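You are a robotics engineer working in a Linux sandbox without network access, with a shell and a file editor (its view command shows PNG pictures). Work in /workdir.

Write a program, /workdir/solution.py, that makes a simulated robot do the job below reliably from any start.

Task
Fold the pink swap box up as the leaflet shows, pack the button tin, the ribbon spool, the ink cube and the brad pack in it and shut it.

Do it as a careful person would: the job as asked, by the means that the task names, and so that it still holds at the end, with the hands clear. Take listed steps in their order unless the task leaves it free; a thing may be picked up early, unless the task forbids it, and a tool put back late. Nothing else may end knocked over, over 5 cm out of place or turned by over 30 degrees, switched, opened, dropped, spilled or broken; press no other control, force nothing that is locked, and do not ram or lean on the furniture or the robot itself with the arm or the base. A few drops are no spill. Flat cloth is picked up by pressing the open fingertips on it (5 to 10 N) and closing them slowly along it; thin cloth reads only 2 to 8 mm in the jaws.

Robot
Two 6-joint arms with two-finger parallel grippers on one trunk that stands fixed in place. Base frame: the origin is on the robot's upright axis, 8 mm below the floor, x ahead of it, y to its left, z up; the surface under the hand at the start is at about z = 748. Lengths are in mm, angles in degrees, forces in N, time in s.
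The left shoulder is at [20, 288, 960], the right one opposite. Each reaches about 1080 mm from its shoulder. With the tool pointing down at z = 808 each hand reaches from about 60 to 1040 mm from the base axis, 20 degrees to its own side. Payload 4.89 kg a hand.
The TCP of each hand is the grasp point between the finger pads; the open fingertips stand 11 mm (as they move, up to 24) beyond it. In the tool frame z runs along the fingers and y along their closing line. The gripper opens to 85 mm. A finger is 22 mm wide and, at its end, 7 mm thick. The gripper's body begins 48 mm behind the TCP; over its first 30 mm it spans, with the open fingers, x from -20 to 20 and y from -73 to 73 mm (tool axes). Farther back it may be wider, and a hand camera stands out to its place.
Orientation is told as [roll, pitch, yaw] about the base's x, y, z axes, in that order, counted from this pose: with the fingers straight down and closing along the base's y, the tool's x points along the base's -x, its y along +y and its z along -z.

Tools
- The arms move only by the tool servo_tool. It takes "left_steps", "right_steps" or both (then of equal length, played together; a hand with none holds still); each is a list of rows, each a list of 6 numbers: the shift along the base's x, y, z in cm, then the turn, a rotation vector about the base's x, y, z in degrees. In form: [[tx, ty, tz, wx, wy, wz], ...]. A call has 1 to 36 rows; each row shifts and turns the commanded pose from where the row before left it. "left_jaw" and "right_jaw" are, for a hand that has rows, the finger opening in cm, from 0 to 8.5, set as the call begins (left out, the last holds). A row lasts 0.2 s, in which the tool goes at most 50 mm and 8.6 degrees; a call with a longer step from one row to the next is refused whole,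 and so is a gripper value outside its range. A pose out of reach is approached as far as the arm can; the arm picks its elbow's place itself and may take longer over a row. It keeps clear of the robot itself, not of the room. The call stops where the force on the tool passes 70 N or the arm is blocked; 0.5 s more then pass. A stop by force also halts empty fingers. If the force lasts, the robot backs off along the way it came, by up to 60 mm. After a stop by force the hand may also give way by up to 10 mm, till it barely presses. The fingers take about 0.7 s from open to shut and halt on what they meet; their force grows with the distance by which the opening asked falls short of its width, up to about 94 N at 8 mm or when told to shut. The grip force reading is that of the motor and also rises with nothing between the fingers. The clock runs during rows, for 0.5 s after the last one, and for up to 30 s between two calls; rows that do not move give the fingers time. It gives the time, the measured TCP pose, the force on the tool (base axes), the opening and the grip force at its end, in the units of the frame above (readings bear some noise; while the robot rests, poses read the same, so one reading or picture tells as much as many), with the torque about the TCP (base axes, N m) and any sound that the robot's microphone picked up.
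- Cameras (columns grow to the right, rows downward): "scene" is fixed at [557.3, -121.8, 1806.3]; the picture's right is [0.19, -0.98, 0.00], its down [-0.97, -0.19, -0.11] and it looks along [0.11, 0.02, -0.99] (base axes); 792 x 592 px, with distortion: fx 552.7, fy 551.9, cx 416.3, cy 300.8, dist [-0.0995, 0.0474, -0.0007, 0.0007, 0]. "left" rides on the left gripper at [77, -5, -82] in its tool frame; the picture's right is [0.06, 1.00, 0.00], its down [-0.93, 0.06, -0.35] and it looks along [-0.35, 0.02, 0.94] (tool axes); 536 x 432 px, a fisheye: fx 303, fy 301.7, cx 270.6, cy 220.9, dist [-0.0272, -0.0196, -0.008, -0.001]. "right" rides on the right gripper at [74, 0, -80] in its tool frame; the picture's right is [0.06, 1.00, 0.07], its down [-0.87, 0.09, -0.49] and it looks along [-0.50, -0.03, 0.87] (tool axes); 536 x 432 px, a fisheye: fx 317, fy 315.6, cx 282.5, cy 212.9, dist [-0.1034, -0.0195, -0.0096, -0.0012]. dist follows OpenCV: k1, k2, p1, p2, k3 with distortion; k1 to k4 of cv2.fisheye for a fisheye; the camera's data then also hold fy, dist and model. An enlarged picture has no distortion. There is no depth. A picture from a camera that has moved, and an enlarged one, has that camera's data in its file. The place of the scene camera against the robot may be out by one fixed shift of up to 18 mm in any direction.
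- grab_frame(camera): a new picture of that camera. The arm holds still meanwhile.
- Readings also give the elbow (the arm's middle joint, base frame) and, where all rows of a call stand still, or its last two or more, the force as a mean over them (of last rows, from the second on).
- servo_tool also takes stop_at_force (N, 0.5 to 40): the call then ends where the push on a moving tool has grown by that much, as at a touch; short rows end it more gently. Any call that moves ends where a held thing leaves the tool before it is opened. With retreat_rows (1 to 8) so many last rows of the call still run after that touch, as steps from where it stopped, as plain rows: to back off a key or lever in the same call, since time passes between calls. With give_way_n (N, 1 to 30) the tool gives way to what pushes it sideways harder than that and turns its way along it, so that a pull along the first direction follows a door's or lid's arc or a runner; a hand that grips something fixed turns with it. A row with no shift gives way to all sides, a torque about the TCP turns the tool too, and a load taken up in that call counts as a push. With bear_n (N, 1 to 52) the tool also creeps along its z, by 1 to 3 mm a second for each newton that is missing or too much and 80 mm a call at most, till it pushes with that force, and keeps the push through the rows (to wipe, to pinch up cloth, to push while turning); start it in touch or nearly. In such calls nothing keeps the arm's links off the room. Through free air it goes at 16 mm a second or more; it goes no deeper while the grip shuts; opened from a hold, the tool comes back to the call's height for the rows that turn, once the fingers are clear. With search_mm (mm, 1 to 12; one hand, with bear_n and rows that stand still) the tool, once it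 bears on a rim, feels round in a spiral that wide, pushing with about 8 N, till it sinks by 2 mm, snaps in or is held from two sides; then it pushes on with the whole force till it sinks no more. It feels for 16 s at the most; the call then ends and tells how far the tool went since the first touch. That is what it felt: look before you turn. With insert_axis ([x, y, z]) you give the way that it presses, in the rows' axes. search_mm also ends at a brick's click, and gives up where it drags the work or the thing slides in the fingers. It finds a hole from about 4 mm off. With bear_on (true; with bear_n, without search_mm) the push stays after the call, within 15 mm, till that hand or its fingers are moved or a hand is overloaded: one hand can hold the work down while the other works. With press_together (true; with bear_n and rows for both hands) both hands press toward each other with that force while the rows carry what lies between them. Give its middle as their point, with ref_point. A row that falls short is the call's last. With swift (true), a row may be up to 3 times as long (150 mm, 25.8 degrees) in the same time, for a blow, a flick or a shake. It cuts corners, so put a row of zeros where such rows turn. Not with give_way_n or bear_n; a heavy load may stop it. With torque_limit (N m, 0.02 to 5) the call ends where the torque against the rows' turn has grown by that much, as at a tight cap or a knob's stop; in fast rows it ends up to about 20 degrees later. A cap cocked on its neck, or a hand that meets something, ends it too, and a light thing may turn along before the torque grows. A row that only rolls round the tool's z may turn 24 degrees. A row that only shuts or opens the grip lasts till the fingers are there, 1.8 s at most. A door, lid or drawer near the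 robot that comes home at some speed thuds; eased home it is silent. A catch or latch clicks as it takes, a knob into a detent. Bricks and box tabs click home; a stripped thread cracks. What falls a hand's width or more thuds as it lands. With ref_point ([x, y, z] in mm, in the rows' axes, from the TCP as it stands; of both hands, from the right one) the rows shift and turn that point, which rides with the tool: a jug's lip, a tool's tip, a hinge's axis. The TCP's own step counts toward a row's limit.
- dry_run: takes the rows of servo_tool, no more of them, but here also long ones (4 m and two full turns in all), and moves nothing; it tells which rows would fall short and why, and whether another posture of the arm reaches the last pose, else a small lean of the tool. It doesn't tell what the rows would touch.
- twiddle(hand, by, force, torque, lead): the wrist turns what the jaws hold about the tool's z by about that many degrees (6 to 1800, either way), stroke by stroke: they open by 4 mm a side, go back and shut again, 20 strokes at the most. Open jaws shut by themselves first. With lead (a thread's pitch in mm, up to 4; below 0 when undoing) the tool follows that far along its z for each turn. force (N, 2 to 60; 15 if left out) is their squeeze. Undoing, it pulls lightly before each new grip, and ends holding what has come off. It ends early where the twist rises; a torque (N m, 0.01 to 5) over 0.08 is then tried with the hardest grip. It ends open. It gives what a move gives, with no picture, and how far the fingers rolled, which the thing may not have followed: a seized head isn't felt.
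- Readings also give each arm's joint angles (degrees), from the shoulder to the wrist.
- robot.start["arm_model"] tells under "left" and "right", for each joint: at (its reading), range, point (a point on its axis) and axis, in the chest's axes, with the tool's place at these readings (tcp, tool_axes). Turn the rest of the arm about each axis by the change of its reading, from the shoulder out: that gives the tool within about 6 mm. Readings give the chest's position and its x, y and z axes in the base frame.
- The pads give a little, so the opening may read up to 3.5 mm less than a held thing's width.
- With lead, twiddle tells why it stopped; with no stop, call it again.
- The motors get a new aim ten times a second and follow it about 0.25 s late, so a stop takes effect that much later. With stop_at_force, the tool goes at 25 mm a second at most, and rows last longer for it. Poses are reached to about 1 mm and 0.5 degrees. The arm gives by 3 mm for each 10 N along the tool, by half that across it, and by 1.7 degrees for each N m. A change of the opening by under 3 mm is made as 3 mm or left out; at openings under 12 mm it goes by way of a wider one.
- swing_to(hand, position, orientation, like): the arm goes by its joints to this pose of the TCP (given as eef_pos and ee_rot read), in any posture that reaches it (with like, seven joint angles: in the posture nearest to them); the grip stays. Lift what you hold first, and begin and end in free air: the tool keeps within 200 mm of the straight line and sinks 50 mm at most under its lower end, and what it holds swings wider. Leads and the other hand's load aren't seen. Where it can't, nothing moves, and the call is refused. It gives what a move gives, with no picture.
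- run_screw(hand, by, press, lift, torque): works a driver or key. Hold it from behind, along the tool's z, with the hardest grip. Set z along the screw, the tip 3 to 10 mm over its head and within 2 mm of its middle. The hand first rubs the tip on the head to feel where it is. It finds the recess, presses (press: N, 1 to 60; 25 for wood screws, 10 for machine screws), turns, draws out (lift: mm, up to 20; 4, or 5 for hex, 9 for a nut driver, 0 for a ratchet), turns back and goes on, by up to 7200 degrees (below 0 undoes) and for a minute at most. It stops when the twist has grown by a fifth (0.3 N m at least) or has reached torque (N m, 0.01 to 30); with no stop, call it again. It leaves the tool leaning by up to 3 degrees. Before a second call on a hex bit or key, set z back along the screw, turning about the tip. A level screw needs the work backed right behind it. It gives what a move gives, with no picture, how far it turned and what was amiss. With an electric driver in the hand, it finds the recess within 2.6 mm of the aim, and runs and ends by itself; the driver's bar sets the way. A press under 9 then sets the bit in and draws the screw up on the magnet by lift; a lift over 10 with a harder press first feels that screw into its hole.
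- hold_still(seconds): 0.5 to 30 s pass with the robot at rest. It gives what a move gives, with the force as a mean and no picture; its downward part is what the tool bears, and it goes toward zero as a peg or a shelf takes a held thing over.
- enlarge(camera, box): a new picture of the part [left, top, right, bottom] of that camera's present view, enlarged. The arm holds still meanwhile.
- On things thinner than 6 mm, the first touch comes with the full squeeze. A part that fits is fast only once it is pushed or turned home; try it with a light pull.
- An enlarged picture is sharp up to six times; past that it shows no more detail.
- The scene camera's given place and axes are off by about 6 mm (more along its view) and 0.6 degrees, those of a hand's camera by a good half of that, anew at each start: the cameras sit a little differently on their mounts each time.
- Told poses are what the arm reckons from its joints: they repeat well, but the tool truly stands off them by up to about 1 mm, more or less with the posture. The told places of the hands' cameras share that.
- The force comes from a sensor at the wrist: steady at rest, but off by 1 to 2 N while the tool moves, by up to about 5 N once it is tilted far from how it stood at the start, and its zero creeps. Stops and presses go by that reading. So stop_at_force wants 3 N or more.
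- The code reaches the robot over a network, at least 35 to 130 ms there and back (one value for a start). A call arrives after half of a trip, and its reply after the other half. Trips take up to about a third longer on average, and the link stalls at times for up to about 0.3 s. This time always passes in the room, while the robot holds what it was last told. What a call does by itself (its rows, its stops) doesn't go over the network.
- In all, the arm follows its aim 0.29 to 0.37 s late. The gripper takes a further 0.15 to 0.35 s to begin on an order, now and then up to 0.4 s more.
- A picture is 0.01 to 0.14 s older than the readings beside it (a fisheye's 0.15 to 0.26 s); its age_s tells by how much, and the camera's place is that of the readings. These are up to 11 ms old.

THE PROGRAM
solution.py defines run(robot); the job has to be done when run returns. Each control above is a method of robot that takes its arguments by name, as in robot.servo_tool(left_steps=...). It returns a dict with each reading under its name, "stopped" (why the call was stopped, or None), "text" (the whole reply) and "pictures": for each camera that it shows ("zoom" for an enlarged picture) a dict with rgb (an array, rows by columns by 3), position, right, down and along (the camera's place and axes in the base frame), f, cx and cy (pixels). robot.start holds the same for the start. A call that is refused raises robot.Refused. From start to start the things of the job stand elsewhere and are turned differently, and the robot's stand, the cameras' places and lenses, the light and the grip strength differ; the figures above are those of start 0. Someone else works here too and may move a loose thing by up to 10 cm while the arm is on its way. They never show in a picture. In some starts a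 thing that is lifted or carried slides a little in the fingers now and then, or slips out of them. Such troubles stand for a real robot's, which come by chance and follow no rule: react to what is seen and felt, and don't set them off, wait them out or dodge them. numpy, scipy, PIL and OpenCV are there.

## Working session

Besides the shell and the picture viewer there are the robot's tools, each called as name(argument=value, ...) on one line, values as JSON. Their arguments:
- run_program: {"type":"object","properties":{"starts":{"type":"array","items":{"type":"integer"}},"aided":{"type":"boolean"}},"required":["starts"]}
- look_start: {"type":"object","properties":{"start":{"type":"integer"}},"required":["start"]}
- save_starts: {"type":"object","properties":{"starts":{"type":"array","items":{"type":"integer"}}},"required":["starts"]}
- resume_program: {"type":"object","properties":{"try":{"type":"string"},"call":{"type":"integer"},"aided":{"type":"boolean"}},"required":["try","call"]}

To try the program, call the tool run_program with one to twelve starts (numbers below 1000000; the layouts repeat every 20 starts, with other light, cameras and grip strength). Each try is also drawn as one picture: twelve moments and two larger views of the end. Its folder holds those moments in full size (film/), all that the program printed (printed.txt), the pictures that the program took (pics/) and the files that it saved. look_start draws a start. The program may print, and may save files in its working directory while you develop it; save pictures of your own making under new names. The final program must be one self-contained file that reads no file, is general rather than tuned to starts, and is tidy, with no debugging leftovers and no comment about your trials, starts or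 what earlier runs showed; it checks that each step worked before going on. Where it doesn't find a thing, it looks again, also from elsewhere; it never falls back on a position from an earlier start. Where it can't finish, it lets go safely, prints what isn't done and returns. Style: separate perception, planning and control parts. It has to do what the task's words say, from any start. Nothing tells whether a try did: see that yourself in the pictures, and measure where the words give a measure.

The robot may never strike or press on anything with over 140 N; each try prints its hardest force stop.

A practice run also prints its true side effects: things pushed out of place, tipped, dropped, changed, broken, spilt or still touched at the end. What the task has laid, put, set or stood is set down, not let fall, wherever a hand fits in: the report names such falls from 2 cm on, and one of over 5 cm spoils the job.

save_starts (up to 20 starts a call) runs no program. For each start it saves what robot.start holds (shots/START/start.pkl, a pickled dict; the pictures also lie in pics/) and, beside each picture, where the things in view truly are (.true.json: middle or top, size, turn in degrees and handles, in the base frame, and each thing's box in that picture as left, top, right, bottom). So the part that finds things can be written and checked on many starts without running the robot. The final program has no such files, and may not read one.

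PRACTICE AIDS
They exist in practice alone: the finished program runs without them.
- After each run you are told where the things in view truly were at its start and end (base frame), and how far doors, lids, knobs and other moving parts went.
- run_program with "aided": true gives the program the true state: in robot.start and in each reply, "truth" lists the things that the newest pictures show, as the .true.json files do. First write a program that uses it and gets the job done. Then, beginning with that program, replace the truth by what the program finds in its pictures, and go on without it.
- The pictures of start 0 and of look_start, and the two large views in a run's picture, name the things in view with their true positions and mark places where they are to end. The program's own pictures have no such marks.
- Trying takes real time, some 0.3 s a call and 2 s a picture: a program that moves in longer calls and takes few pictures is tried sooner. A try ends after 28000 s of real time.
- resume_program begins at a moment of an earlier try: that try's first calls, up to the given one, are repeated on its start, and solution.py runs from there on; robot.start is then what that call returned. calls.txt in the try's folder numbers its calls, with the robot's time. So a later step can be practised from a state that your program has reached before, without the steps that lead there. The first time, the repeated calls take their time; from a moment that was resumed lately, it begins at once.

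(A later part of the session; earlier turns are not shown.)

```bash
cd /workdir && tail -30 solution.py && wc -l src/* && cat dev/x_shut.py
```

```text
SAVED='gASVxxEAAAAAAAB9lCiMBXBsYWNllIwWbnVtcHkuX2NvcmUubXVsdGlhcnJheZSMDF9yZWNvbnN0cnVjdJSTlIwFbnVtcHmUjAduZGFycmF5lJOUSwCFlEMBYpSHlFKUKEsBSwSFlGgFjAVkdHlwZZSTlIwCZjiUiYiHlFKUKEsDjAE8lE5OTkr/////Sv////9LAHSUYolDICCeidzvJINAsrBRgLTZQMBmIPH1JT+HQE5ZJ5VL60fAlHSUYowFZm9sZHOUfZQojApmcm9udCB3YWxslEdAVoAAAAAAAIwId2FsbCB0b3CUR0BWgAAAAAAAjAppbm5lciB3YWxslEdAVoAAAAAAAIwJYmFjayB3YWxslGgCjAZzY2FsYXKUk5RoEUMIEVEogHqlIkCUhpRSlIwDbGlklGgdaBFDCODEW9D+zCtAlIaUUpSMBGZsYXCUaB1oEUMIpf5yh9JXTkCUhpRSlIwJbGVmdCBzaWRllEdAVoAAAAAAAIwKcmlnaHQgc2lkZZRHQFaAAAAAAACMDmxlZnQgZnJvbnQgZWFylEdAVoAAAAAAAIwPcmlnaHQgZnJvbnQgZWFylEdAVoAAAAAAAIwNbGVmdCBiYWNrIGVhcpRoHWgRQwhUQgcEYsxVQJSGlFKUjA5yaWdodCBiYWNrIGVhcpRoHWgRQwgSk6y+pLNVQJSGlFKUjAlsZWZ0IHdpbmeUaB1oEUMIZtO0v1JCWECUhpRSlIwKcmlnaHQgd2luZ5RoHWgRQwgMpWkvMPVXQJSGlFKUdYwHc2V0dGxlZJSPlCiMDWxlZnQgYmFjayBlYXKUaBqMCWxlZnQgc2lkZZSMDmxlZnQgZnJvbnQgZWFylIwOcmlnaHQgYmFjayBlYXKUaBhoGYwKcmlnaHQgc2lkZZSMD3JpZ2h0IGZyb250IGVhcpSQjAVzaWRlc5RdlChoQGhDZYwHbGVhZmxldJRoBGgHSwCFlGgJh5RSlChLAUsWSwKGlGgRiUJgAQAAAAAAAN2wkUAAAAAAeK5SQAAAAADdRJFAAAAAAHhuWUAAAAAA3SSQQAAAAAB47lRAAAAAILqBjkAAAAAAeC5RQAAAACC6IY5AAAAAAPBcTEAAAAAgugmOQAAAAADw3EdAAAAAILqpikAAAAAAYiRzwAAAACC6eYpAAAAAAGJ0dMAAAAAgunmKQAAAAABipHTAAAAAILrBikAAAAAAYjR1wAAAACC6CYtAAAAAAGJkdcAAAAAguvmLQAAAAABi9HXAAAAAILoRj0AAAAAAYvR1wAAAACC66Y9AAAAAAGJEdMAAAAAA3QyQQAAAAABi5HPAAAAAAN20kEAAAAAAxMhowAAAAADdIJFAAAAAAIgRXsAAAAAA3TiRQAAAAACIkVnAAAAAAN1EkUAAAAAAiJFWwAAAAADddJFAAAAAABCjQ8AAAAAA3ZiRQAAAAAD9h9G/AAAAAN2wkUAAAAAA4Lk6QJR0lGKMBWl0ZW1zlF2UKIwJYnJhZCBwYWNrlGgEaAdLAIWUaAmHlFKUKEsBSwOFlGgRiUMYAAAAANnKhEAAAADgIghCwGYg8fUlV4dAlHSUYkdARP5dAAAAAIeUjAhpbmsgY3ViZZRoBGgHSwCFlGgJh5RSlChLAUsDhZRoEYlDGAAAAKADWINAAAAAQK/sU8BrDBXzKVeHQJR0lGJHQEaAAAAAAACHlIwMcmliYm9uIHNwb29slGgEaAdLAIWUaAmHlFKUKEsBSwOFlGgRiUMYmpzqQj5ug0Bcevyig3YpQLLc4XU0V4dAlHSUYkcAAAAAAAAAAIeUjApidXR0b24gdGlulGgEaAdLAIWUaAmHlFKUKEsBSwOFlGgRiUMYFDDRnRD4gUAUa6qfJ389wK08n/hCV4dAlHSUYkcAAAAAAAAAAIeUZYwGbW91bnRzlH2UKIwFc2NlbmWUaARoB0sAhZRoCYeUUpQoSwFLBoWUaBGJQzATJ8j3LQ4VQDBCFhmo4OU/JY3dM/FjH8D04aRVMFDkv/aWMdRdStC/18Grxdp64z+UdJRijAVyaWdodJRoBGgHSwCFlGgJh5RSlChLAUsGhZRoEYlDMLyeGmmpTxFA0oUwh+0HAcAooSjqhmkgQGAU2UuElKE/LAza8F6glb+K/eoZOe7SP5R0lGKMBGxlZnSUaARoB0sAhZRoCYeUUpQoSwFLBoWUaBGJQzCQnjVxUjjlv4XZ+v5qT/o/sb/8XVWoDUC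xxFWo8PWpPxkYs8lUybi/u49/naFHgD+UdJRidYwFcGlua3OUfZQoaHJoBGgHSwCFlGgJh5RSlChLAUsChZRoDowCZjSUiYiHlFKUKEsDaBJOTk5K/////0r/////SwB0lGKJQwhfm6k+PNBLPpR0lGJoeWgEaAdLAIWUaAmHlFKUKEsBSwKFlGiPiUMIpgu3Pq68pj2UdJRiaIBoBGgHSwCFlGgJh5RSlChLAUsChZRoj4lDCMaUij6otlw+lHSUYnWMBWZpcnN0lH2UKGhyfZQojAhwb3NpdGlvbpRoBGgHSwCFlGgJh5RSlChLAUsDhZRoEYlDGJqZmZmZ2UdAAAAAAACwe8DNzMzMzIqZQJR0lGKMBXJpZ2h0lGgEaAdLAIWUaAmHlFKUKEsBSwOFlGgRiUMYKVyPwvUo4j9F2PD0SlnqvwAAAAAAAAAAlHSUYowEZG93bpRoBGgHSwCFlGgJh5RSlChLAUsDhZRoEYlDGOSDns2qz+O/dk8eFmpN27/wFkhQ/Bjlv5R0lGKMBWFsb25nlGgEaAdLAIWUaAmHlFKUKEsBSwOFlGgRiUMY5fIf0m9f4T/ecYqO5PLXP+Y/pN++Dui/lHSUYowBZpRHQIaIzMzMzM2MAmN4lEdAeETMzMzMzYwCY3mUR0BypMzMzMzNjAJmeZRHQIaEAAAAAACMBGRpc3SUaARoB0sAhZRoCYeUUpQoSwFLBYWUaBGJQyh+jLlrCfmwv7mNBvAWSJA/LUMc6+I2Gr+Sy39Iv31NvwAAAAAAAAAAlHSUYowFbW9kZWyUjAZyYWRpYWyUjAVhZ2Vfc5RHP5iTdLxqfvqMA3JnYpRNUAJNGANLA4eUdWh5fZQojAhwb3NpdGlvbpRoBGgHSwCFlGgJh5RSlChLAUsDhZRoEYlDGDMzMzMze3hAMzMzMzNrfsAzMzMzM9mRQJR0lGKMBXJpZ2h0lGgEaAdLAIWUaAmHlFKUKEsBSwOFlGgRiUMYj+TyH9Jvr7+Hp1fKMsTvP7N78rBQa7q/lHSUYowEZG93bpRoBGgHSwCFlGgJh5RSlChLAUsDhZRoEYlDGPRsVn2utuw/uycPC7WmuT/9h/Tb14HbP5R0lGKMBWFsb25nlGgEaAdLAIWUaAmHlFKUKEsBSwOFlGgRiUMY7zhFR3L52z9txf6ye/Kwv05iEFg5tOy/lHSUYmi+R0BxVmZmZmZmjAJjeJRHQHD+ZmZmZmaMAmN5lEdAaWAAAAAAAIwCZnmUR0BxQzMzMzMzjARkaXN0lGgEaAdLAIWUaAmHlFKUKEsBSwSFlGgRiUMgGlHaG3xhor+fPCzUmuZ9v1OWIY51cXu/YTJVMCqpM7+UdJRijAVtb2RlbJSMB2Zpc2hleWWUjAVhZ2Vfc5RHP887ZFocrAhozE2wAU0YAksDh5R1aIB9lCiMCHBvc2l0aW9ulGgEaAdLAIWUaAmHlFKUKEsBSwOFlGgRiUMYZmZmZmY2fkAAAAAAAIAwQM3MzMzMNJFAlHSUYowFcmlnaHSUaARoB0sAhZRoCYeUUpQoSwFLA4WUaBGJQxhWn6ut2F+mv7n8h/Tb1+8/yxDHuriNtr+UdJRijARkb3dulGgEaAdLAIWUaAmHlFKUKEsBSwOFlGgRiUMYxEKtad5x7D/ChqdXyjK0PztwzojS3tw/lHSUYowFYWxvbmeUaARoB0sAhZRoCYeUUpQoSwFLA4WUaBGJQxgFxY8xdy3dP+JYF7fRAK6/s3vysFBr7L+UdJRiaL5HQHJszMzMzM2MAmN4lEdAcWMzMzMzM4wCY3mUR0BrQzMzMzMzjAJmeZRHQHJYAAAAAACMBGRpc3SUaARoB0sAhZRoCYeUUpQoSwFLBIWUaBGJQyBg5dAi2/muv8e6uI0G8FY/ukkMAiuHdr/HuriNBvBGv5R0lGKMBW1vZGVslIwHZmlzaGV5ZZSMBWFnZV9zlEc/x0vGp++dsmjMTbABTRgCSwOHlHV1jAVwb3Nlc5R9lCiMBGxlZnSUaARoB0sAhZRoCYeUUpQoSwFLBEsEhpRoEYlDgAAAAAAAAPC/AAAAAAAAAAAAAAAAAAAAAM3MzMzMhIFAAAAAAAAAAAAAAAAAAADwPwAAAAAAAAAAzczMzMxMMEAAAAAAAAAAAAAAAAAAAAAAAAAAAAAA8L8zMzMzM9uPQAAAAAAAAAAAAAAAAAAAAAAAAAAAAAAAAAAAAAAAAPA/lHSUYowFcmlnaHSUaARoB0sAhZRoCYeUUpQoSwFLBEsEhpRoEYlDgGSOTM78/++/H+slEHCYXL8AAAAAAAAAAAAAAAAAGH1AH+slEHCYXL9kjkzO/P/vPwAAAAAAAAAAMzMzMzOTfsAAAAAAAAAAAAAAAAAAAAAAAAAAAAAA8L8AAAA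AAJiQQAAAAAAAAAAAAAAAAAAAAAAAAAAAAAAAAAAAAAAAAPA/lHSUYnWMCG91dGxpbmVzlF2UKGhKR0BBgAAAAAAAhpRoBGgHSwCFlGgJh5RSlChLAUsWSwKGlGgRiUJgAQAAAAAAwOPnhEAAAACgzyN2wAAAAEBbz4RAAAAAoByvdMAAAACAbYeEQAAAAKDPU3PAAAAAoAEVhEAAAADAkylywAAAAMDjf4NAAAAAALxEccAAAABAPdKCQAAAAMDgtHDAAAAAwOMXgkAAAACgz4NwwAAAAECKXYFAAAAAwOC0cMAAAADA46+AQAAAAAC8RHHAAAAA4MUagEAAAADAkylywAAAAKA9Kn5AAAAAwKHQdMAAAACgPSp+QAAAAMChAHXAAAAAoNjAfkAAAADAgph3wAAAAOCzUH9AAAAAoM/zeMAAAADgxRqAQAAAAIALHnrAAAAAwOOvgEAAAABA4wJ7wAAAAOAeFYJAAAAAwKGwfMAAAADgHkWCQAAAAMChsHzAAAAAwON/g0AAAABA4wJ7wAAAAOAexYNAAAAAwKGgesAAAACgARWEQAAAAIALHnrAAAAA4B7lhEAAAADAoTB4wJR0lGJHAAAAAAAAAACGlGWMBmdyb3VuZJRoBGgHSwCFlGgJh5RSlChLAUsjSwKGlGgRiUIwAgAAAAAA4F6ikUAAAADg+EhTQAAAAOBeQpFAAAAA4PhIWUAAAADgXhKRQAAAAOD4SFpAAAAAgHvJfkAAAABAPtJxQAAAAIB7CX1AAAAAQD5SckAAAACAe8l7QAAAAEA+UnJAAAAAgHvJeUAAAABAPlJxQAAAAIB7iXdAAAAAQD4ScEAAAACAewl3QAAAAGB8pGxAAAAAgHtJdkAAAABgfKRmQAAAAIB7CXZAAAAAYHwkZEAAAACAewl2QAAAAGB8JGFAAAAAgHvJdkAAAACg8ZFAQAAAAIB7SXdAAAAAYA5uQcAAAACAe4l3QAAAAGAObknAAAAAgHvJd0AAAABgDm5PwAAAAIB7SXlAAAAAoINbYMAAAACAewl8QAAAAKCD22/AAAAAgHuJfkAAAADAwe12wAAAAIB7CX9AAAAAwMEteMAAAACAe4l/QAAAAMDBLXnAAAAAwL2kgEAAAADAwe16wAAAAMC95IFAAAAAwMFtfMAAAADAvSSCQAAAAMDBrXzAAAAAwL1EgkAAAADAwa18wAAAAMC9JI5AAAAAwMFtdsAAAADAvQSPQAAAAMDB7XXAAAAA4F4CkEAAAADAwe1zwAAAAOBeIpBAAAAAwMHtcsAAAADgXpKQQAAAAKCD22vAAAAA4F4ikUAAAAAgB7ddwAAAAOBeMpFAAAAAIAe3WsAAAADgXmKRQAAAAGAObk3AAAAA4F6SkUAAAACgcnAbwAAAAOBeopFAAAAAwMZHKkCUdJRijARzdGVwlEsRdS4='
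import base64
def resume(robot):
    S=pickle.loads(base64.b64decode(SAVED));patch_start(robot)
    robot.start['pictures']={c:dict(p,rgb=np.zeros(p['rgb'],'uint8')) for c,p in S['first'].items()}
    job=STATE['job']=Job(Spy(robot));b=job.bench;e=b.eyes;STATE['step']=S['step']
    e.mounts.update(S['mounts']);e.colours={c:p if p.ndim==2 else np.array([p,p-PINKWARD/12]) for c,p in S['pinks'].items()};e.first_poses=S['poses'];b.box=Box(*S['place']).folded(S['folds']);b.leaflet=S['leaflet'];b.items={i[0]:Item(*i) for i in S['items']}
    b.board=S['outlines'][-1][0];job.planner.furnish(b.box,b.leaflet,b.board,S['ground']);job.unsure=[];b.settled=S.get('settled',set(TRAY) if S['step']>10 else set());job.sides=S.get('sides',SIDES)
    job.todo=list(job.steps())[S['step']:];return job
def verbose(keys):
    def after(s,r,*a):
        b=STATE['job'].box;t=tbox(b);log('\n   c%d'%s.robot.calls,*['%s%s F%s g%.0f/%.0f'%(h[0],carry(inverse(b.pose)@s.pose(h),(0,0,fingertip(s.gap(h)))).round().astype(int),(b.pose[:3,:3].T@s.force(h)).round().astype(int),s.gap(h),s.now[h+'_grasp_force']) for h in a[0]],t and show(t,keys).split(']')[1],s.heard,end='')
    spy(Rig,'play',after)
def run(robot):
    try: main(resume(robot))
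    except Exception:
        import traceback;log(traceback.format_exc()[-700:])
def slow_swing(job):
    R=job.rig;_f=R.follow
    def follow(h,route,*names):
        if 'swing' in names:
            _f(h,route,'near');P=route['raise'].poses
            for part in (P[:-2],P[-2:-1],P[-1:]): _f(h,{'r':route['raise']._replace(poses=part)},'r')
            P=route['stand'].poses
            for part in (P[:2],P[2:4],P[4:6],P[6:-2],P[-2:]): _f(h,{'s':route['stand']._replace(poses=part)},'s')
            _f(h,route,'spread');_f(h,{'w':route['swing']},'w')
        else: _f(h,route,*names)
    R.follow=follow
def main(job):
    slow_swing(job);job.todo[0][1](0)
   111 src/00_head.py
   216 src/10_models.py
   104 src/20_see.py
   248 src/21_seebox.py
   134 src/22_seethings.py
   393 src/30_routes.py
   307 src/40_plan.py
   196 src/50_rig.py
    41 src/55_eyes.py
   494 src/60_job.py
  2244 total
def slow_swing(job):
    R=job.rig;_f=R.follow
    def follow(h,route,*names):
        if 'swing' in names:
            _f(h,route,'near');P=route['raise'].poses
            for part in (P[:-2],P[-2:-1],P[-1:]): _f(h,{'r':route['raise']._replace(poses=part)},'r')
            P=route['stand'].poses
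            for part in (P[:2],P[2:4],P[4:6],P[6:-2],P[-2:]): _f(h,{'s':route['stand']._replace(poses=part)},'s')
            _f(h,route,'spread');_f(h,{'w':route['swing']},'w')
        else: _f(h,route,*names)
    R.follow=follow
```

```bash
cd /workdir && cat src/00_head* src/10_models* src/30_routes*
```

```text
"""Fold the pink swap box as its leaflet shows, pack the four supplies in it and shut it.

Parts: geometry, models (box and arms), perception, planning, control, and the job itself.
Lengths are in mm, angles in degrees, forces in N. A pose is a 4 x 4 matrix in the base frame.
"""
import contextlib
import functools
import itertools
import re
from collections import namedtuple

import cv2
import numpy as np
from scipy import ndimage
from scipy.spatial import cKDTree
from scipy.spatial.transform import Rotation


class Trouble(Exception):
    """The job cannot go on."""


class Blocked(Exception):
    """A step did not go as planned; it may be tried again after a fresh look."""


# ======================================================================================
# Geometry
# ======================================================================================

X, Y, Z = np.eye(3)
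DOWN = np.diag([-1.0, 1.0, -1.0, 1.0])


def unit(vector):
    vector = np.asarray(vector, float)
    return vector / np.maximum(np.linalg.norm(vector, axis=-1, keepdims=True), 1e-9)


def cos(degrees):
    return np.cos(np.radians(degrees))


def sin(degrees):
    return np.sin(np.radians(degrees))


def atan2(y, x):
    return np.degrees(np.arctan2(y, x))


def wrap(degrees):
    return (degrees + 180) % 360 - 180


def shift(x=0.0, y=0.0, z=0.0):
    pose = np.eye(4)
    pose[:3, 3] = x, y, z
    return pose


def turn(axis, degrees=1.0):
    pose = np.eye(4)
    pose[:3, :3] = cv2.Rodrigues(np.radians(degrees) * np.asarray(axis, float))[0]
    return pose


def tilt(degrees, toward=0.0):
    """The turn that makes the z axis lean toward a bearing in the xy plane."""
    return turn([-sin(toward), cos(toward), 0], degrees)


def carry(pose, points):
    return np.asarray(points, float) @ pose[:3, :3].T + pose[:3, 3]


def inverse(pose):
    return np.linalg.inv(pose)


def difference(start, end):
    """The shift and the rotation vector that lead from one pose to another."""
    spin = Rotation.from_matrix(end[:3, :3] @ start[:3, :3].T).as_rotvec(degrees=True)
    return end[:3, 3] - start[:3, 3], spin


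def steps(first, last, stride):
    """Even steps from first to last, both included, none longer than stride."""
    return np.linspace(first, last, max(2, int(np.ceil(abs(last - first) / stride)) + 1))


def circle(radius):
    bearings = np.arange(0, 360, 15)[:, None]
    return radius * (cos(bearings) * X + sin(bearings) * Y)


def along_outline(corners, stride):
    """Points round a closed polygon."""
    corners = np.asarray(corners, float)
    sides = zip(corners, np.roll(corners, -1, axis=0))
    return np.vstack([np.linspace(a, b, int(np.linalg.norm(b - a) / stride) + 1, endpoint=False)
                      for a, b in sides])


def outside(corners, points):
    """How far points lie outside a convex, anticlockwise polygon; below 0 within it."""
    runs = unit(np.roll(corners, -1, axis=0) - corners)
    outward = np.stack([runs[:, 1], -runs[:, 0]], axis=1)
    return (points[..., :2] @ outward.T - (corners * outward).sum(axis=1)).max(axis=-1)


# ======================================================================================
# Model of the box
# ======================================================================================

CARD = 3.0
SIDES = ("left side", "right side")
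EARS = ("left front ear", "left back ear", "right front ear", "right back ear")
WINGS = ("left wing", "right wing")
FRONT = ("front wall", "wall top", "inner wall")
TRAY = SIDES + EARS + FRONT

# In the flat blank x runs to its right side and y to the lid, from the middle of the base.
# A panel leaves its hinge along its bearing and ends at its length.
Panel = namedtuple("Panel", "parent hinge bearing length outline")


def blank_panels():
    def mirrored(points):
        return [(-x, y) for x, y in reversed(points)]

    middle = {
        "base": (None, 0.0, 0, 0.0, [(91.5, -81.5), (91.5, 81.5)]),
        "front wall": ("base", -81.5, -90, 50.2, [(92.5, -131.7), (92.5, -81.5)]),
        "wall top": ("front wall", -131.7, -90, 6.6, [(89.0, -138.3), (89.5, -131.7)]),
        "inner wall": ("wall top", -138.3, -90, 47.2, [(85.4, -185.5), (89.0, -138.3)]),
        "back wall": ("base", 81.5, 90, 50.3, [(92.5, 81.5), (92.5, 131.8)]),
        "lid": ("back wall", 131.8, 90, 152.8, [(87.0, 131.8), (87.0, 284.6)]),
        "flap": ("lid", 284.6, 90, 42.2, [(82.5, 284.6), (70.0, 326.8)]),
    }
    ear = [(95.5, 78.3), (139.7, 78.3), (139.7, 118.5), (129.5, 137.4), (95.5, 137.4)]
    wing = [(87.0, 138.0), (96.0, 139.3), (103.5, 144.0), (111.0, 153.0), (121.0, 168.0),
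            (129.2, 184.0), (129.2, 261.5), (87.0, 279.0)]
    side = [(91.5, -78.3), (141.8, -78.3), (141.8, 78.3), (91.5, 78.3)]
    paired = {
        "side": ("base", (91.5, 0.0), 0, 50.3, side),
        "front ear": ("side", (91.5, -78.3), -90, 59.1, [(x, -y) for x, y in reversed(ear)]),
        "back ear": ("side", (91.5, 78.3), 90, 59.1, ear),
        "wing": ("lid", (87.0, 220.0), 0, 42.2, wing),
    }
    panels = {name: Panel(parent, (0.0, y), bearing, length, np.array(half + mirrored(half)))
              for name, (parent, y, bearing, length, half) in middle.items()}
    for name, (parent, (x, y), bearing, length, outline) in paired.items():
        left, right = SIDES if parent == "side" else (parent, parent)
        panels["left " + name] = Panel(left, (-x, y), 180 - bearing, length,
                                       np.array(mirrored(outline)))
        panels["right " + name] = Panel(right, (x, y), bearing, length, np.array(outline))
    return panels


PANELS = blank_panels()


def on_panel(name, points, margin=0.0):
    """Which points of the flat blank lie on this panel."""
    return outside(PANELS[name].outline, points) <= margin


def panel_points(name, stride=12.0):
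    corners = PANELS[name].outline
    low, high = corners.min(axis=0), corners.max(axis=0)
    grid = np.mgrid[low[0]:high[0]:stride, low[1]:high[1]:stride].reshape(2, -1).T
    points = np.vstack([grid[on_panel(name, grid, -stride / 3)], along_outline(corners, stride)])
    return np.column_stack([points, np.zeros(len(points))])


PANEL_POINTS = {name: panel_points(name) for name in PANELS}
HINGES = {name: shift(*panel.hinge) @ turn(Z, panel.bearing) for name, panel in PANELS.items()}


class Box:
    """Where the box stands (x, y, table height, yaw) and how far each panel is folded."""

    def __init__(self, x, y, z, yaw):
        self.place = np.array([x, y, z, yaw], float)
        self.folds = {name: 0.0 for name in PANELS if name != "base"}

    @property
    def pose(self):
        return shift(*self.place[:3]) @ turn(Z, self.place[3])

    def folded(self, folds):
        box = Box(*self.place)
        box.folds = {**self.folds, **folds}
        return box

    def moved(self, x=0.0, y=0.0, yaw=0.0):
        box = self.folded({})
        box.place += x, y, 0.0, yaw
        return box

    def hinge(self, name):
        """A panel's hinge: x as the unfolded panel would lie, y along the crease, z inside."""
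        return self.sheet(PANELS[name].parent) @ HINGES[name]

    def sheet(self, name):
        """The pose that carries a panel's middle plane from the flat blank to where it is."""
        if name == "base":
            return self.pose @ shift(z=CARD / 2)
        return self.hinge(name) @ turn(Y, -self.folds[name]) @ inverse(HINGES[name])

    def reach(self, name, radius=None):
        """How far out from the base and how high a panel's end, or a point on its way, stands."""
        point = carry(self.sheet(name) @ HINGES[name], (radius or PANELS[name].length) * X)
        while PANELS[name].parent != "base":
            name = PANELS[name].parent
        out, _, height = carry(inverse(self.hinge(name)), point)
        return out, height + CARD / 2

    def points(self, names=PANELS):
        return np.vstack([carry(self.sheet(name), PANEL_POINTS[name]) for name in names])

    def raised_points(self):
        points = self.points()
        return points[points[:, 2] > self.place[2] + 2 * CARD]


# ======================================================================================
# Model of the arms
# ======================================================================================

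HANDS = ("left", "right")
OTHER = {"left": "right", "right": "left"}
OPEN = 85.0
HALF_WIDTH, THICKNESS = 11.0, 7.0
FINGER_BALLS, HAND_BALLS = 6, 13


def fingertip(gap):
    """How far the fingertips stand beyond the TCP at this opening."""
    return float(np.interp(gap, [0, 20, 40, 60, 75, 85], [23.7, 23.9, 22.2, 18.8, 14.8, 11.0]))


def gripper_balls(gap):
    """Balls (x, y, z, radius) in the tool frame that stand for the gripper and the last link."""
    tip = fingertip(gap)
    finger = [(gap / 2 + 2, tip - 11, 11), (gap / 2 + 3, tip - 28, 11), (gap / 2 + 17, tip - 54, 20),
              (42 + gap / 8, -58, 22)]
    balls = [(0, side * y, z, radius) for y, z, radius in finger for side in (-1, 1)]
    balls += [(78, 0, -92, 26), (45, 0, -100, 20), (-45, 0, -92, 22)]
    balls += [(0, 0, z, 42) for z in (-85, -120, -160, -200, -240, -270)]
    return np.array(balls, float)


class Arm:
    """Kinematics of one six-joint arm in its elbow-up posture; the right mirrors the left."""

    UPPER, FORE, OFFSET, WRIST, TOOL, TRUNK = 425.0, 392.0, 133.7, 100.0, 242.0, 190.0

    def __init__(self, hand, start):
        model = start["arm_model"][hand]
        self.shoulder = np.add(start["chest position"], model["point"][0])
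        self.limits = np.delete(np.array(model["range"]), 2, axis=0)
        self.mirror = np.array([1.0, 1.0 if hand == "left" else -1.0, 1.0])

    def solve(self, poses):
        """Joint angles, the spare reach and the links' places for an array of poses."""
        poses = np.asarray(poses)
        along, camera = poses[..., :3, 2] * self.mirror, poses[..., :3, 0] * self.mirror
        wrist = (poses[..., :3, 3] - self.shoulder) * self.mirror - self.TOOL * along
        radius = np.maximum(np.hypot(wrist[..., 0], wrist[..., 1]), self.OFFSET)
        swing = -atan2(wrist[..., 1], wrist[..., 0]) - np.degrees(np.arcsin(self.OFFSET / radius))
        ahead = np.stack([cos(swing), -sin(swing), 0 * swing], axis=-1)
        across = np.cross(Z, ahead)
        link = unit(np.cross(along, across))
        knee = wrist - self.WRIST * link
        out, up = (knee * ahead).sum(-1), knee[..., 2]
        span = np.hypot(out, up)
        bend = (span ** 2 - self.UPPER ** 2 - self.FORE ** 2) / (2 * self.UPPER * self.FORE)
        bend = np.degrees(np.arccos(np.clip(bend, -1, 1)))
        rise = atan2(out, up) - atan2(self.FORE * sin(bend), self.UPPER + self.FORE * cos(bend))
        nod = rise + bend + atan2(link[..., 2], (link * ahead).sum(-1))
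        wag = np.degrees(np.arccos(np.clip(-(along * across).sum(-1), -1, 1)))
        roll = atan2((np.cross(link, camera) * along).sum(-1), -(link * camera).sum(-1))
        spare = np.minimum(self.UPPER + self.FORE - span, radius - self.TRUNK)
        elbow = self.UPPER * (sin(rise)[..., None] * ahead + cos(rise)[..., None] * Z)
        joints = np.stack([swing, rise, bend, nod, wag, roll], axis=-1)
        return joints, spare, (elbow, knee, link, across)

    def orientation(self, joints):
        swing, rise, bend, nod, wag, roll = joints
        pose = (turn(Z, -swing) @ turn(Y, rise + bend - nod) @ turn(X, wag - 90) @ turn(Z, roll)
                @ DOWN)
        flip = np.diag([*self.mirror, 1.0])
        return flip @ pose @ flip

    def ease(self, poses):
        """The least margin (mm or degrees) to the arm's limits along a path; below 0 it fails."""
        joints, spare, _ = self.solve(poses)
        margin = np.minimum(joints - self.limits[:, 0], self.limits[:, 1] - joints).min(axis=-1) - 4
        margin = np.minimum(margin, 72 - np.abs(joints[..., 4] - 90))
        margin = np.minimum(margin, spare - 8).min(axis=-1)
        leap = np.abs(np.diff(joints, axis=-2, prepend=joints[..., :1, :])).max(axis=(-1, -2))
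        return np.where(leap > 150, np.minimum(margin, -50.0), margin)

    def balls(self, poses, gap):
        """Centres and radii of the balls that stand for the whole arm at each pose."""
        poses = np.asarray(poses)
        elbow, knee, link, across = self.solve(poses)[2]
        end = knee + self.OFFSET * across
        links = [(knee + d * link, 42) for d in (50, 0, -25)]
        links += [(knee + d * across, 42) for d in (60, 110, 155)]
        links += [(end + (elbow - end) * k / 7 - 7 * across, 44 + 3 * k) for k in range(1, 8)]
        links += [(elbow * k / 4 - 138 * across, 70) for k in range(5)]
        centres = np.stack([centre for centre, _ in links], axis=-2) * self.mirror + self.shoulder
        own = gripper_balls(gap)
        hand = np.einsum("...ij,kj->...ki", poses[..., :3, :3], own[:, :3]) + poses[..., None, :3, 3]
        return (np.concatenate([hand, centres], axis=-2),
                np.concatenate([own[:, 3], [radius for _, radius in links]]))

    def glide(self, start, end, count):
        """A straight way on which the tool turns the way round that the joints allow."""
        first, last = self.solve([start, end])[0]
        return [shift(*(start + k * (end - start))[:3, 3]) @ self.orientation(first + k * (last - first))
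                for k in np.arange(1, count + 1) / count]


# ======================================================================================
# Planning: the fingers' routes
# ======================================================================================
# A route maps names to legs in the order in which they run. Creases spring back by about
# two fifths, so each one is bent well past square and held there for some seconds.

Leg = namedtuple("Leg", "poses gap stride swing dwell push limit", defaults=(45.0, 8.0, 0.0, 0.0, 0.0))
ACROSS = turn(Z, 90)
UPRIGHT = {"back wall": 90.0, "lid": 0.0}
LID_AT_REST = {"back wall": 25.0, "lid": 14.0}
TUCK = steps(60.0, 76.0, 2.0)
SLOTS = dict(zip(SUPPLIES, itertools.product((-1, 1), (-25.0, 39.0))))


def touch(frame, point, facing=np.eye(4), spot=(0.0, 0.0, 0.0), gap=0.0):
    """The tool pose that puts a spot of the fingers on a point of the frame.

    The spot is counted from the middle of the fingertips, with y along the closing line and z
    toward the wrist; facing turns these axes against the frame's.
    """
    return frame @ shift(*point) @ facing @ shift(-spot[0], -spot[1], fingertip(gap) - spot[2]) @ DOWN


def above(pose, height):
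    return shift(z=height) @ pose


def behind(pose, distance):
    return pose @ shift(z=-distance)


def sweep(hinge, facing, radius, angles, along=0.0):
    """Poses in which the shut fingertips push a panel's outer face round its hinge."""
    poses = []
    for angle in angles:
        panel = hinge @ turn(Y, -angle)
        corner = np.clip(5 * facing[:3, :3].T @ panel[:3, 2], -1, 1) * (HALF_WIDTH, THICKNESS, 0)
        poses.append(touch(np.eye(4), carry(panel, (radius, along, -CARD / 2)), facing, corner))
< truncated lines 366-421 >
...eased outward, and the
    fingers push low down and climb as they go.
    """
    side = PANELS[name].parent
    hinge = box.folded({side: 90.0}).hinge(name)
    end = -np.sign(hinge[2, 1])

    def easing(facing, angle):
        return touch(np.eye(4), carry(box.hinge(side) @ turn(Y, -angle), (42, 62 * end, 12)), facing)

    def pushing(facing, angle):
        ear = hinge @ turn(Y, -angle)
        height = np.interp(angle, (-60, 0, 100), (16, 8, 28))
        flank = 12.5 + (50 - height) * max(facing[:3, 2] @ ear[:3, 2], 0)
        return touch(np.eye(4), carry(ear, (45, -height * end, -CARD / 2 - flank)), facing)

    for (lean, toward), yaw in itertools.product(((18, 40), (18, 0), (18, 75), (8, 30), (0, 0)), (0, 90)):
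        facing = bearing_of(box.hinge(side)) @ tilt(lean, toward * end) @ turn(Z, yaw)
        ease = [easing(facing, angle) for angle in (112, 80, 86)]
        ahead = [pushing(facing, angle) for angle in steps(box.folds[name] - 22, bend, 16)]
        back = [pushing(facing, angle) for angle in steps(bend - 20, 68, 25)]
        yield {"near": Leg([above(ease[0], 60), *ease, above(ease[-1], 28), above(ahead[0], 58), ahead[0]], 0.0, 30.0),
               "bend": Leg(ahead[1:], 0.0, dwell=5.0, limit=12.0),
               "leave": Leg(back + [above(back[-1], 70)], 0.0)}


def front_raise_routes(box):
    floor = box.hinge("front wall") @ shift(z=-CARD / 2)
    over = [(53.5, 74), (30.5, 86), (2.5, 90), (-21.5, 84), (-35.5, 70), (-40.5, 56)]
    for hand in (1, -1):
        route, finger = walk_route(floor, 104.0, 42.0, 8.0, hand)
        arc = [finger(*point) for point in ((93.5, 14), (86.5, 28), (76.5, 48))]
        roll = [finger(*point, level=True) for point in over]
        yield {**route,
               "raise": Leg(arc + roll, 42.0, 12.0, 4.0, 3.0),
               "leave": Leg(roll[-2:0:-1] + [finger(70, 80, level=True), finger(75, 125, level=True)],
                            42.0, 22.0)}


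def front_lock_routes(box):
    """Roll the wall top and the inner wall over the ears, and clasp them with the tabs over their slots.

    The tabs would wedge on the base under a plain squeeze, so the hand rocks to lift them on.
    """
    def astride(out, height, lean=0.0, gap=0.0):
        return touch(box.hinge("front wall"), (out, aside, height - CARD / 2), tilt(lean) @ ACROSS,
                     (0, gap / 2, 0), gap)

    def spot(wall, over):
        top = min(97, max(over / 2, over - 10))
        out, height = box.folded(dict(zip(FRONT, (wall, top, over - top)))).reach("inner wall", 35)
        return out + CARD / 2 * sin(wall + over), height - 0.5

    def clasping(over, lean):
        out, height = spot(90, over)
        gap = (1 - out) / cos(lean) + 30 * max(-sin(lean), 0)
        return Leg([astride(out + 1, height, lean, gap)] * 2, gap)

    for aside in (-30, 30):
        bends = (45, 42), (60, 55), (75, 70), (88, 85), (90, 100), (90, 112)
        if box.folds["front wall"] > 80:
            bends = bends[-1:]
            near = Leg([above(astride(*spot(*bends[0]), 20, 52), 110)], 52.0)
        elif box.folds["inner wall"] < 30:
            out = 45 + max(box.reach("inner wall")[0], 0)
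            near = Leg([astride(out, height, 20, 52) for height in (135, 78)], 52.0)
        else:
            way, bends = ((-5, 145), (-5, 76), (-57, 75)), bends[3:]
            near = Leg([astride(*point, 32, 70) for point in way], 70.0, 15.0)
        rock = zip(np.linspace(-9, -4, 11), np.clip(np.linspace(-13, 13, 11), -9, 8))
        yield {"near": near,
               "roll": Leg([astride(*spot(*bend), 20, 52) for bend in bends], 52.0, 10.0),
               "turn": clasping(132, 6),
               "clasp": clasping(150, -8),
               "rock": Leg([astride(out, 24, lean) for out, lean in rock] + [astride(-3.3, 23)], 0.0),
               "squeeze": Leg([astride(-3.3, 23)] * 2, 0.0),
               "ease": Leg([astride(-3.3, 23)] * 5, 9.0),
               "open": Leg([astride(out, 23) for out in (-3.3, -3.3, -3.3, -12, -20)], OPEN),
               "leave": Leg([astride(-20, 135)], OPEN, 25.0)}


def back_routes(box):
    """Lift the flap's edge; the finger climbs faster than the edge, or only the lid's crease would bend."""
    floor, (out, height) = box.hinge("back wall") @ shift(z=-CARD / 2), box.reach("flap")
    way = ((8, 243), (15, 244.5), (25, 246), (35, 247), (50, 248), (65, 247), (76, 243), (85, 237), (93, 232))
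    for hand in (1, -1):
        route, finger = walk_route(floor, 245.8, 60.0, 12.0, hand)
        arc = [finger(radius * cos(angle), radius * sin(angle), 14) for angle, radius in way
               if radius * cos(angle) < out - 4]
        if height > 20:
            route = {"near": Leg([finger(out + 14, height + 80), finger(out + 14, height, 16)], 60.0)}
        yield {**route,
               "raise": Leg(arc, 60.0, 20.0, 4.0, 2.0),
               "leave": Leg(arc[-2:-6:-1] + [finger(215, 135), finger(245, 150), finger(245, 220)], 60.0)}


def wall_share(box):
    """The part of the lid's swing that the back wall's crease takes; the lid's own takes the rest."""
    wall, lid = box.folds["back wall"], box.folds["lid"]
    return np.clip(wall / max(wall + lid, 1), 0.2, 0.85)


def lid_raised(box, angle):
    wall = wall_share(box) * angle
    return box.folded({"back wall": wall, "lid": angle - wall})


def lid_upright(box, wall):
    return box.folded({"back wall": wall, "lid": 90 - wall, "flap": 0.0})


def lid_routes(box):
    """Push the half-raised lid upright with one open finger and pinch it from above."""
    hinge, rest = box.hinge("back wall"), box.folds["back wall"] + box.folds["lid"]

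    def hooking(angle, clear=0.0):
        out, height = lid_raised(box, angle).reach("flap")
        return touch(hinge, (out + clear, 0, height), ACROSS, (0, -OPEN / 2, 25), OPEN)

    out, height = lid_raised(box, 90).reach("lid", 132)
    hold = touch(hinge, (out, 0, height - CARD / 2), ACROSS)
    yield {"near": Leg([above(hooking(rest, 14), 75), hooking(rest, 14)], OPEN),
           "raise": Leg([hooking(angle) for angle in steps(rest, 79, 8)], OPEN, 25.0),
           "narrow": Leg([above(hold, 35)] * 3, 16.0, 4.0),
           "lower": Leg([hold], 16.0, 12.0),
           "pinch": Leg([hold] * 3, 0.0)}


def wall_arc(box, pose, fold):
    """Poses in which the pinched lid stays upright while it leads the back wall round to a fold."""
    grip = inverse(box.sheet("lid")) @ pose
    return [lid_upright(box, wall).sheet("lid") @ grip for wall in steps(box.folds["back wall"], fold, 15)[1:]]


def balanced(box):
    """The box with its lid upright and its back wall where the two set creases' springs balance."""
    return lid_upright(box, 46 + lid_raised(box, 90).folds["back wall"] / 4)


def lid_release_route(box, pose):
    back = box.hinge("back wall")[:3, 0]
    way = [shift(*(out * back + up * Z)) @ pose for out, up in ((25, 30), (70, 35), (90, 110))]
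    return {"open": Leg([pose] * 3, OPEN), "leave": Leg(way, OPEN, 20.0)}


def slide_routes(box, move):
    """Take the box by a raised side and slide it over the table."""
    for name, lean in itertools.product(SIDES, (0, 20, -20)):
        if box.folds[name] > 75:
            start = touch(box.hinge(name), (0, 0, 28), tilt(lean, 90) @ ACROSS)
            end = shift(*move) @ start
            yield {"near": Leg([above(start, 90), start], 40.0, 30.0),
                   "pinch": Leg([start] * 3, 0.0),
                   "slide": Leg([end], 0.0, 15.0),
                   "open": Leg([end] * 3, 40.0),
                   "leave": Leg([above(end, 90)], 40.0)}


def spin_leg(box, pose, yaw, move):
    """Slide the held box, then turn it about the middle of its base."""
    grip = inverse(box.pose) @ pose
    return Leg([box.moved(*move[:2], part).pose @ grip for part in steps(0, yaw, 7.9)], 0.0, 15.0)


def wing_routes(box, name):
    hinge, bend = box.hinge(name), 172
    for lean in (55, 65):
        facing = bearing_of(hinge) @ tilt(lean) @ ACROSS
        ahead = sweep(hinge, facing, 34, steps(box.folds[name] - 40, bend, 16))
        back = sweep(hinge, facing, 34, steps(bend - 20, 70, 25))
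        yield {"near": Leg([behind(ahead[0], 90), ahead[0]], 0.0),
               "bend": Leg(ahead[1:], 0.0, dwell=5.0, limit=14.0),
               "leave": Leg(back + [behind(back[-1], 110)], 0.0)}


def flap_routes(box, pose):
    """Slide the pinch up from the lid to the flap and break the flap's crease by swinging the lid back."""
    names, bent, eased = ("back wall", "lid", "flap"), (19, 4, 120), (74, 6, 60)

    def swing(first, last):
        return [box.folded(dict(zip(names, folds))).sheet("flap") @ inverse(box.sheet("flap"))
                for folds in np.linspace(first, last, 14)]

    there = swing([box.folds[name] for name in names], bent)
    back = swing(bent, eased)[1::2] + swing(eased, (38, 14, 66))[4::3]
    for lean in (0, 20, -20):
        pinch = above(pose, 33) @ shift(z=fingertip(0)) @ turn(Y, lean) @ shift(z=-fingertip(0))
        yield {"loosen": Leg([pose] * 2, 12.0),
               "slide": Leg([pinch], 12.0, 12.0),
               "pinch": Leg([pinch] * 3, 0.0),
               "bend": Leg([move @ pinch for move in there], 0.0, dwell=4.0),
               "back": Leg([move @ pinch for move in back], 0.0),
               "open": Leg([back[-1] @ pinch] * 2, 60.0),
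               "leave": Leg([behind(back[-1] @ pinch, 80)], 60.0)}


def shut_routes(box):
    """Stand the back wall up, then fold the lid over with one open finger while the other backs that wall.

    The wings pass over the back ears only if the wall leads. So the shut fingers lift the lid just
    enough to get down behind it, and push on the wall itself.
    """
    back, rest = box.hinge("back wall"), box.folds["back wall"] + box.folds["lid"]

    def hooking(angle, clear=0.0):
        out, height = lid_raised(box, angle).reach("lid")
        facing = tilt(np.interp(angle, (30, 70), (42, 30))) @ ACROSS
        return touch(back, (out + clear, 0, max(height, 35)), facing, (0, THICKNESS, 24))

    def pushing(wall, fold, reach, lean, gap=0.0):
        lid = inverse(back) @ box.folded({"back wall": wall}).hinge("lid") @ turn(Y, -fold)
        point = carry(lid, (reach, 0, -CARD / 2))
        return touch(back, point, tilt(lean) @ ACROSS, (0, gap / 2 + THICKNESS, 0), gap)

    def astride(fold):
        lean = np.interp(fold, (45, TUCK[0], 90), (50, 38, 9))
        return pushing(90, fold, ((OPEN + THICKNESS) * cos(lean) - 3) / sin(fold), lean, OPEN)

    rise = [hooking(angle) for angle in steps(min(rest, 60), 66, 9)] + [pushing(30, 40, 70, 35)]
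    stand = sweep(back, bearing_of(back) @ tilt(35) @ ACROSS, 45, steps(24, 86, 9))
    down = [astride(fold) for fold in steps(TUCK[-1], 90, 3)]
    away = [shift(*(out * back[:3, 0] + up * Z)) @ down[-1] for out, up in ((8, 25), (90, 130))]
    yield {"near": Leg([above(hooking(min(rest, 60), 35), 110), hooking(min(rest, 60), 30)], 0.0),
           "raise": Leg(rise + [shift(*(22 * back[:3, 0])) @ stand[0]], 0.0, 22.0),
           "stand": Leg(stand + [pushing(86, 0, 6, 30), pushing(88, 35, 25, 25)], 0.0, limit=16.0),
           "spread": Leg([pushing(88, 35, 25, 25)] * 3, OPEN),
           "swing": Leg([astride(fold) for fold in steps(45, TUCK[0], 5)], OPEN, limit=14.0),
           "enter": Leg([astride(fold) for fold in TUCK], OPEN),
           "down": Leg(down, OPEN, limit=14.0),
           "leave": Leg(away, OPEN, 30.0)}


def reopen_routes(box):
    """Lay the lid back flat, which takes the set out of its crease."""
    way = [touch(box.hinge("back wall"), (out, 0, height), tilt(lean) @ ACROSS)
           for out, height, lean in ((-65, 225, -15), (-65, 150, -15), (40, 130, -25), (100, 75, -20),
                                     (125, 40, -15), (135, 12, -15))]
    yield {"near": Leg(way[:2], 0.0),
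           "press": Leg(way[2:], 0.0, dwell=4.0, limit=16.0),
           "leave": Leg(way[-2::-1], 0.0, 25.0)}


def tuck_route(box, hold):
    """From its hold on the front wall, the other hand bends the flap in and leads it behind that wall."""
    facing = hold @ DOWN
    facing[:3, 3] = 0
    aside = carry(inverse(box.pose) @ hold, (0, 0, fingertip(0)))[0]

    def pushing(lid, flaps):
        return sweep(box.folded({"back wall": 88.5, "lid": lid + 1.5}).hinge("flap"), facing, 27, flaps, -aside)

    lead = [pushing(lid, [124])[0] for lid in TUCK]
    press = touch(box.pose, (aside, -52, 53), turn(Z, -box.place[3]) @ facing)
    away = shift(*(-22 * box.pose[:3, 1] + 12 * Z)) @ lead[-1]
    return {"near": Leg([behind(hold, 30), behind(hold, 70), *pushing(TUCK[0], [box.folds["flap"] - 25])], 0.0),
            "bend": Leg(pushing(TUCK[0], steps(box.folds["flap"] - 10, 124, 10)), 0.0),
            "enter": Leg(lead, 0.0),
            "away": Leg([away, above(away, 35)], 0.0, 15.0),
            "press": Leg([above(press, 30), above(press, 8), above(press, 3), above(press, -3)], 0.0, 30.0),
            "leave": Leg([above(press, 10), behind(press, 120)], 0.0)}


def base_holds(box, bearings=range(0, 360, 45)):
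    """Poses in which shut fingertips stand on the base, leaning toward one of the bearings."""
    grid = itertools.product((-42, 0, 42), (-36, 0, 36), (18, 28, 38), bearings, range(0, 360, 90))
    return np.array([touch(box.pose, (x, y, CARD + sin(lean) * (THICKNESS if roll % 180 else HALF_WIDTH)),
                           turn(Z, toward) @ tilt(lean) @ turn(Z, roll))
                     for x, y, lean, toward, roll in grid])


def tab_press(box, hold):
    """A hold on the base, moved to the wall top at the end toward which the hand leans."""
    local = inverse(box.pose) @ hold
    x, y, _ = carry(local, fingertip(0) * Z)
    return box.pose @ shift(-62 * np.sign(local[0, 2]) - x, -76 - y, 50.2) @ local


def wall_holds(box):
    """Poses in which the end of the shut fingers bears on the front wall's outer top edge."""
    grid = itertools.product((-20, 0, 20), (36, 42), (0, 180))
    return np.array([touch(box.pose, (x, -83, 53), turn(Z, -90) @ tilt(lean) @ ACROSS, (0, -2, 0)) @ turn(Z, roll)
                     for x, lean, roll in grid])


def slot(box, name):
    """Where a supply is to stand in the box, clear of the wings and the flap."""
    side, row = SLOTS[name]
    return box.pose @ shift(side * (52 - SUPPLIES[name].width / 2), row, CARD)


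def grips(box, item):
    """Pairs of poses in which to take a supply and to set it down in its slot."""
    kind = SUPPLIES[item.name]
    turns = range(0, 360, 30 if kind.round else 90 if kind.width == kind.length else 180)
    for cant, lean, yaw, facing in itertools.product((0, 10, -10), (0, 13, -13, 26, -26), turns, (90, 270)):
        grip = touch(np.eye(4), (0, 0, 3.5 + HALF_WIDTH * abs(sin(lean))), tilt(lean), gap=kind.width)
        take = shift(*item.place) @ turn(Z, item.yaw + yaw) @ turn(X, cant) @ grip
        yield above(take, 30 * abs(sin(cant))), slot(box, item.name) @ turn(Z, facing) @ grip
```

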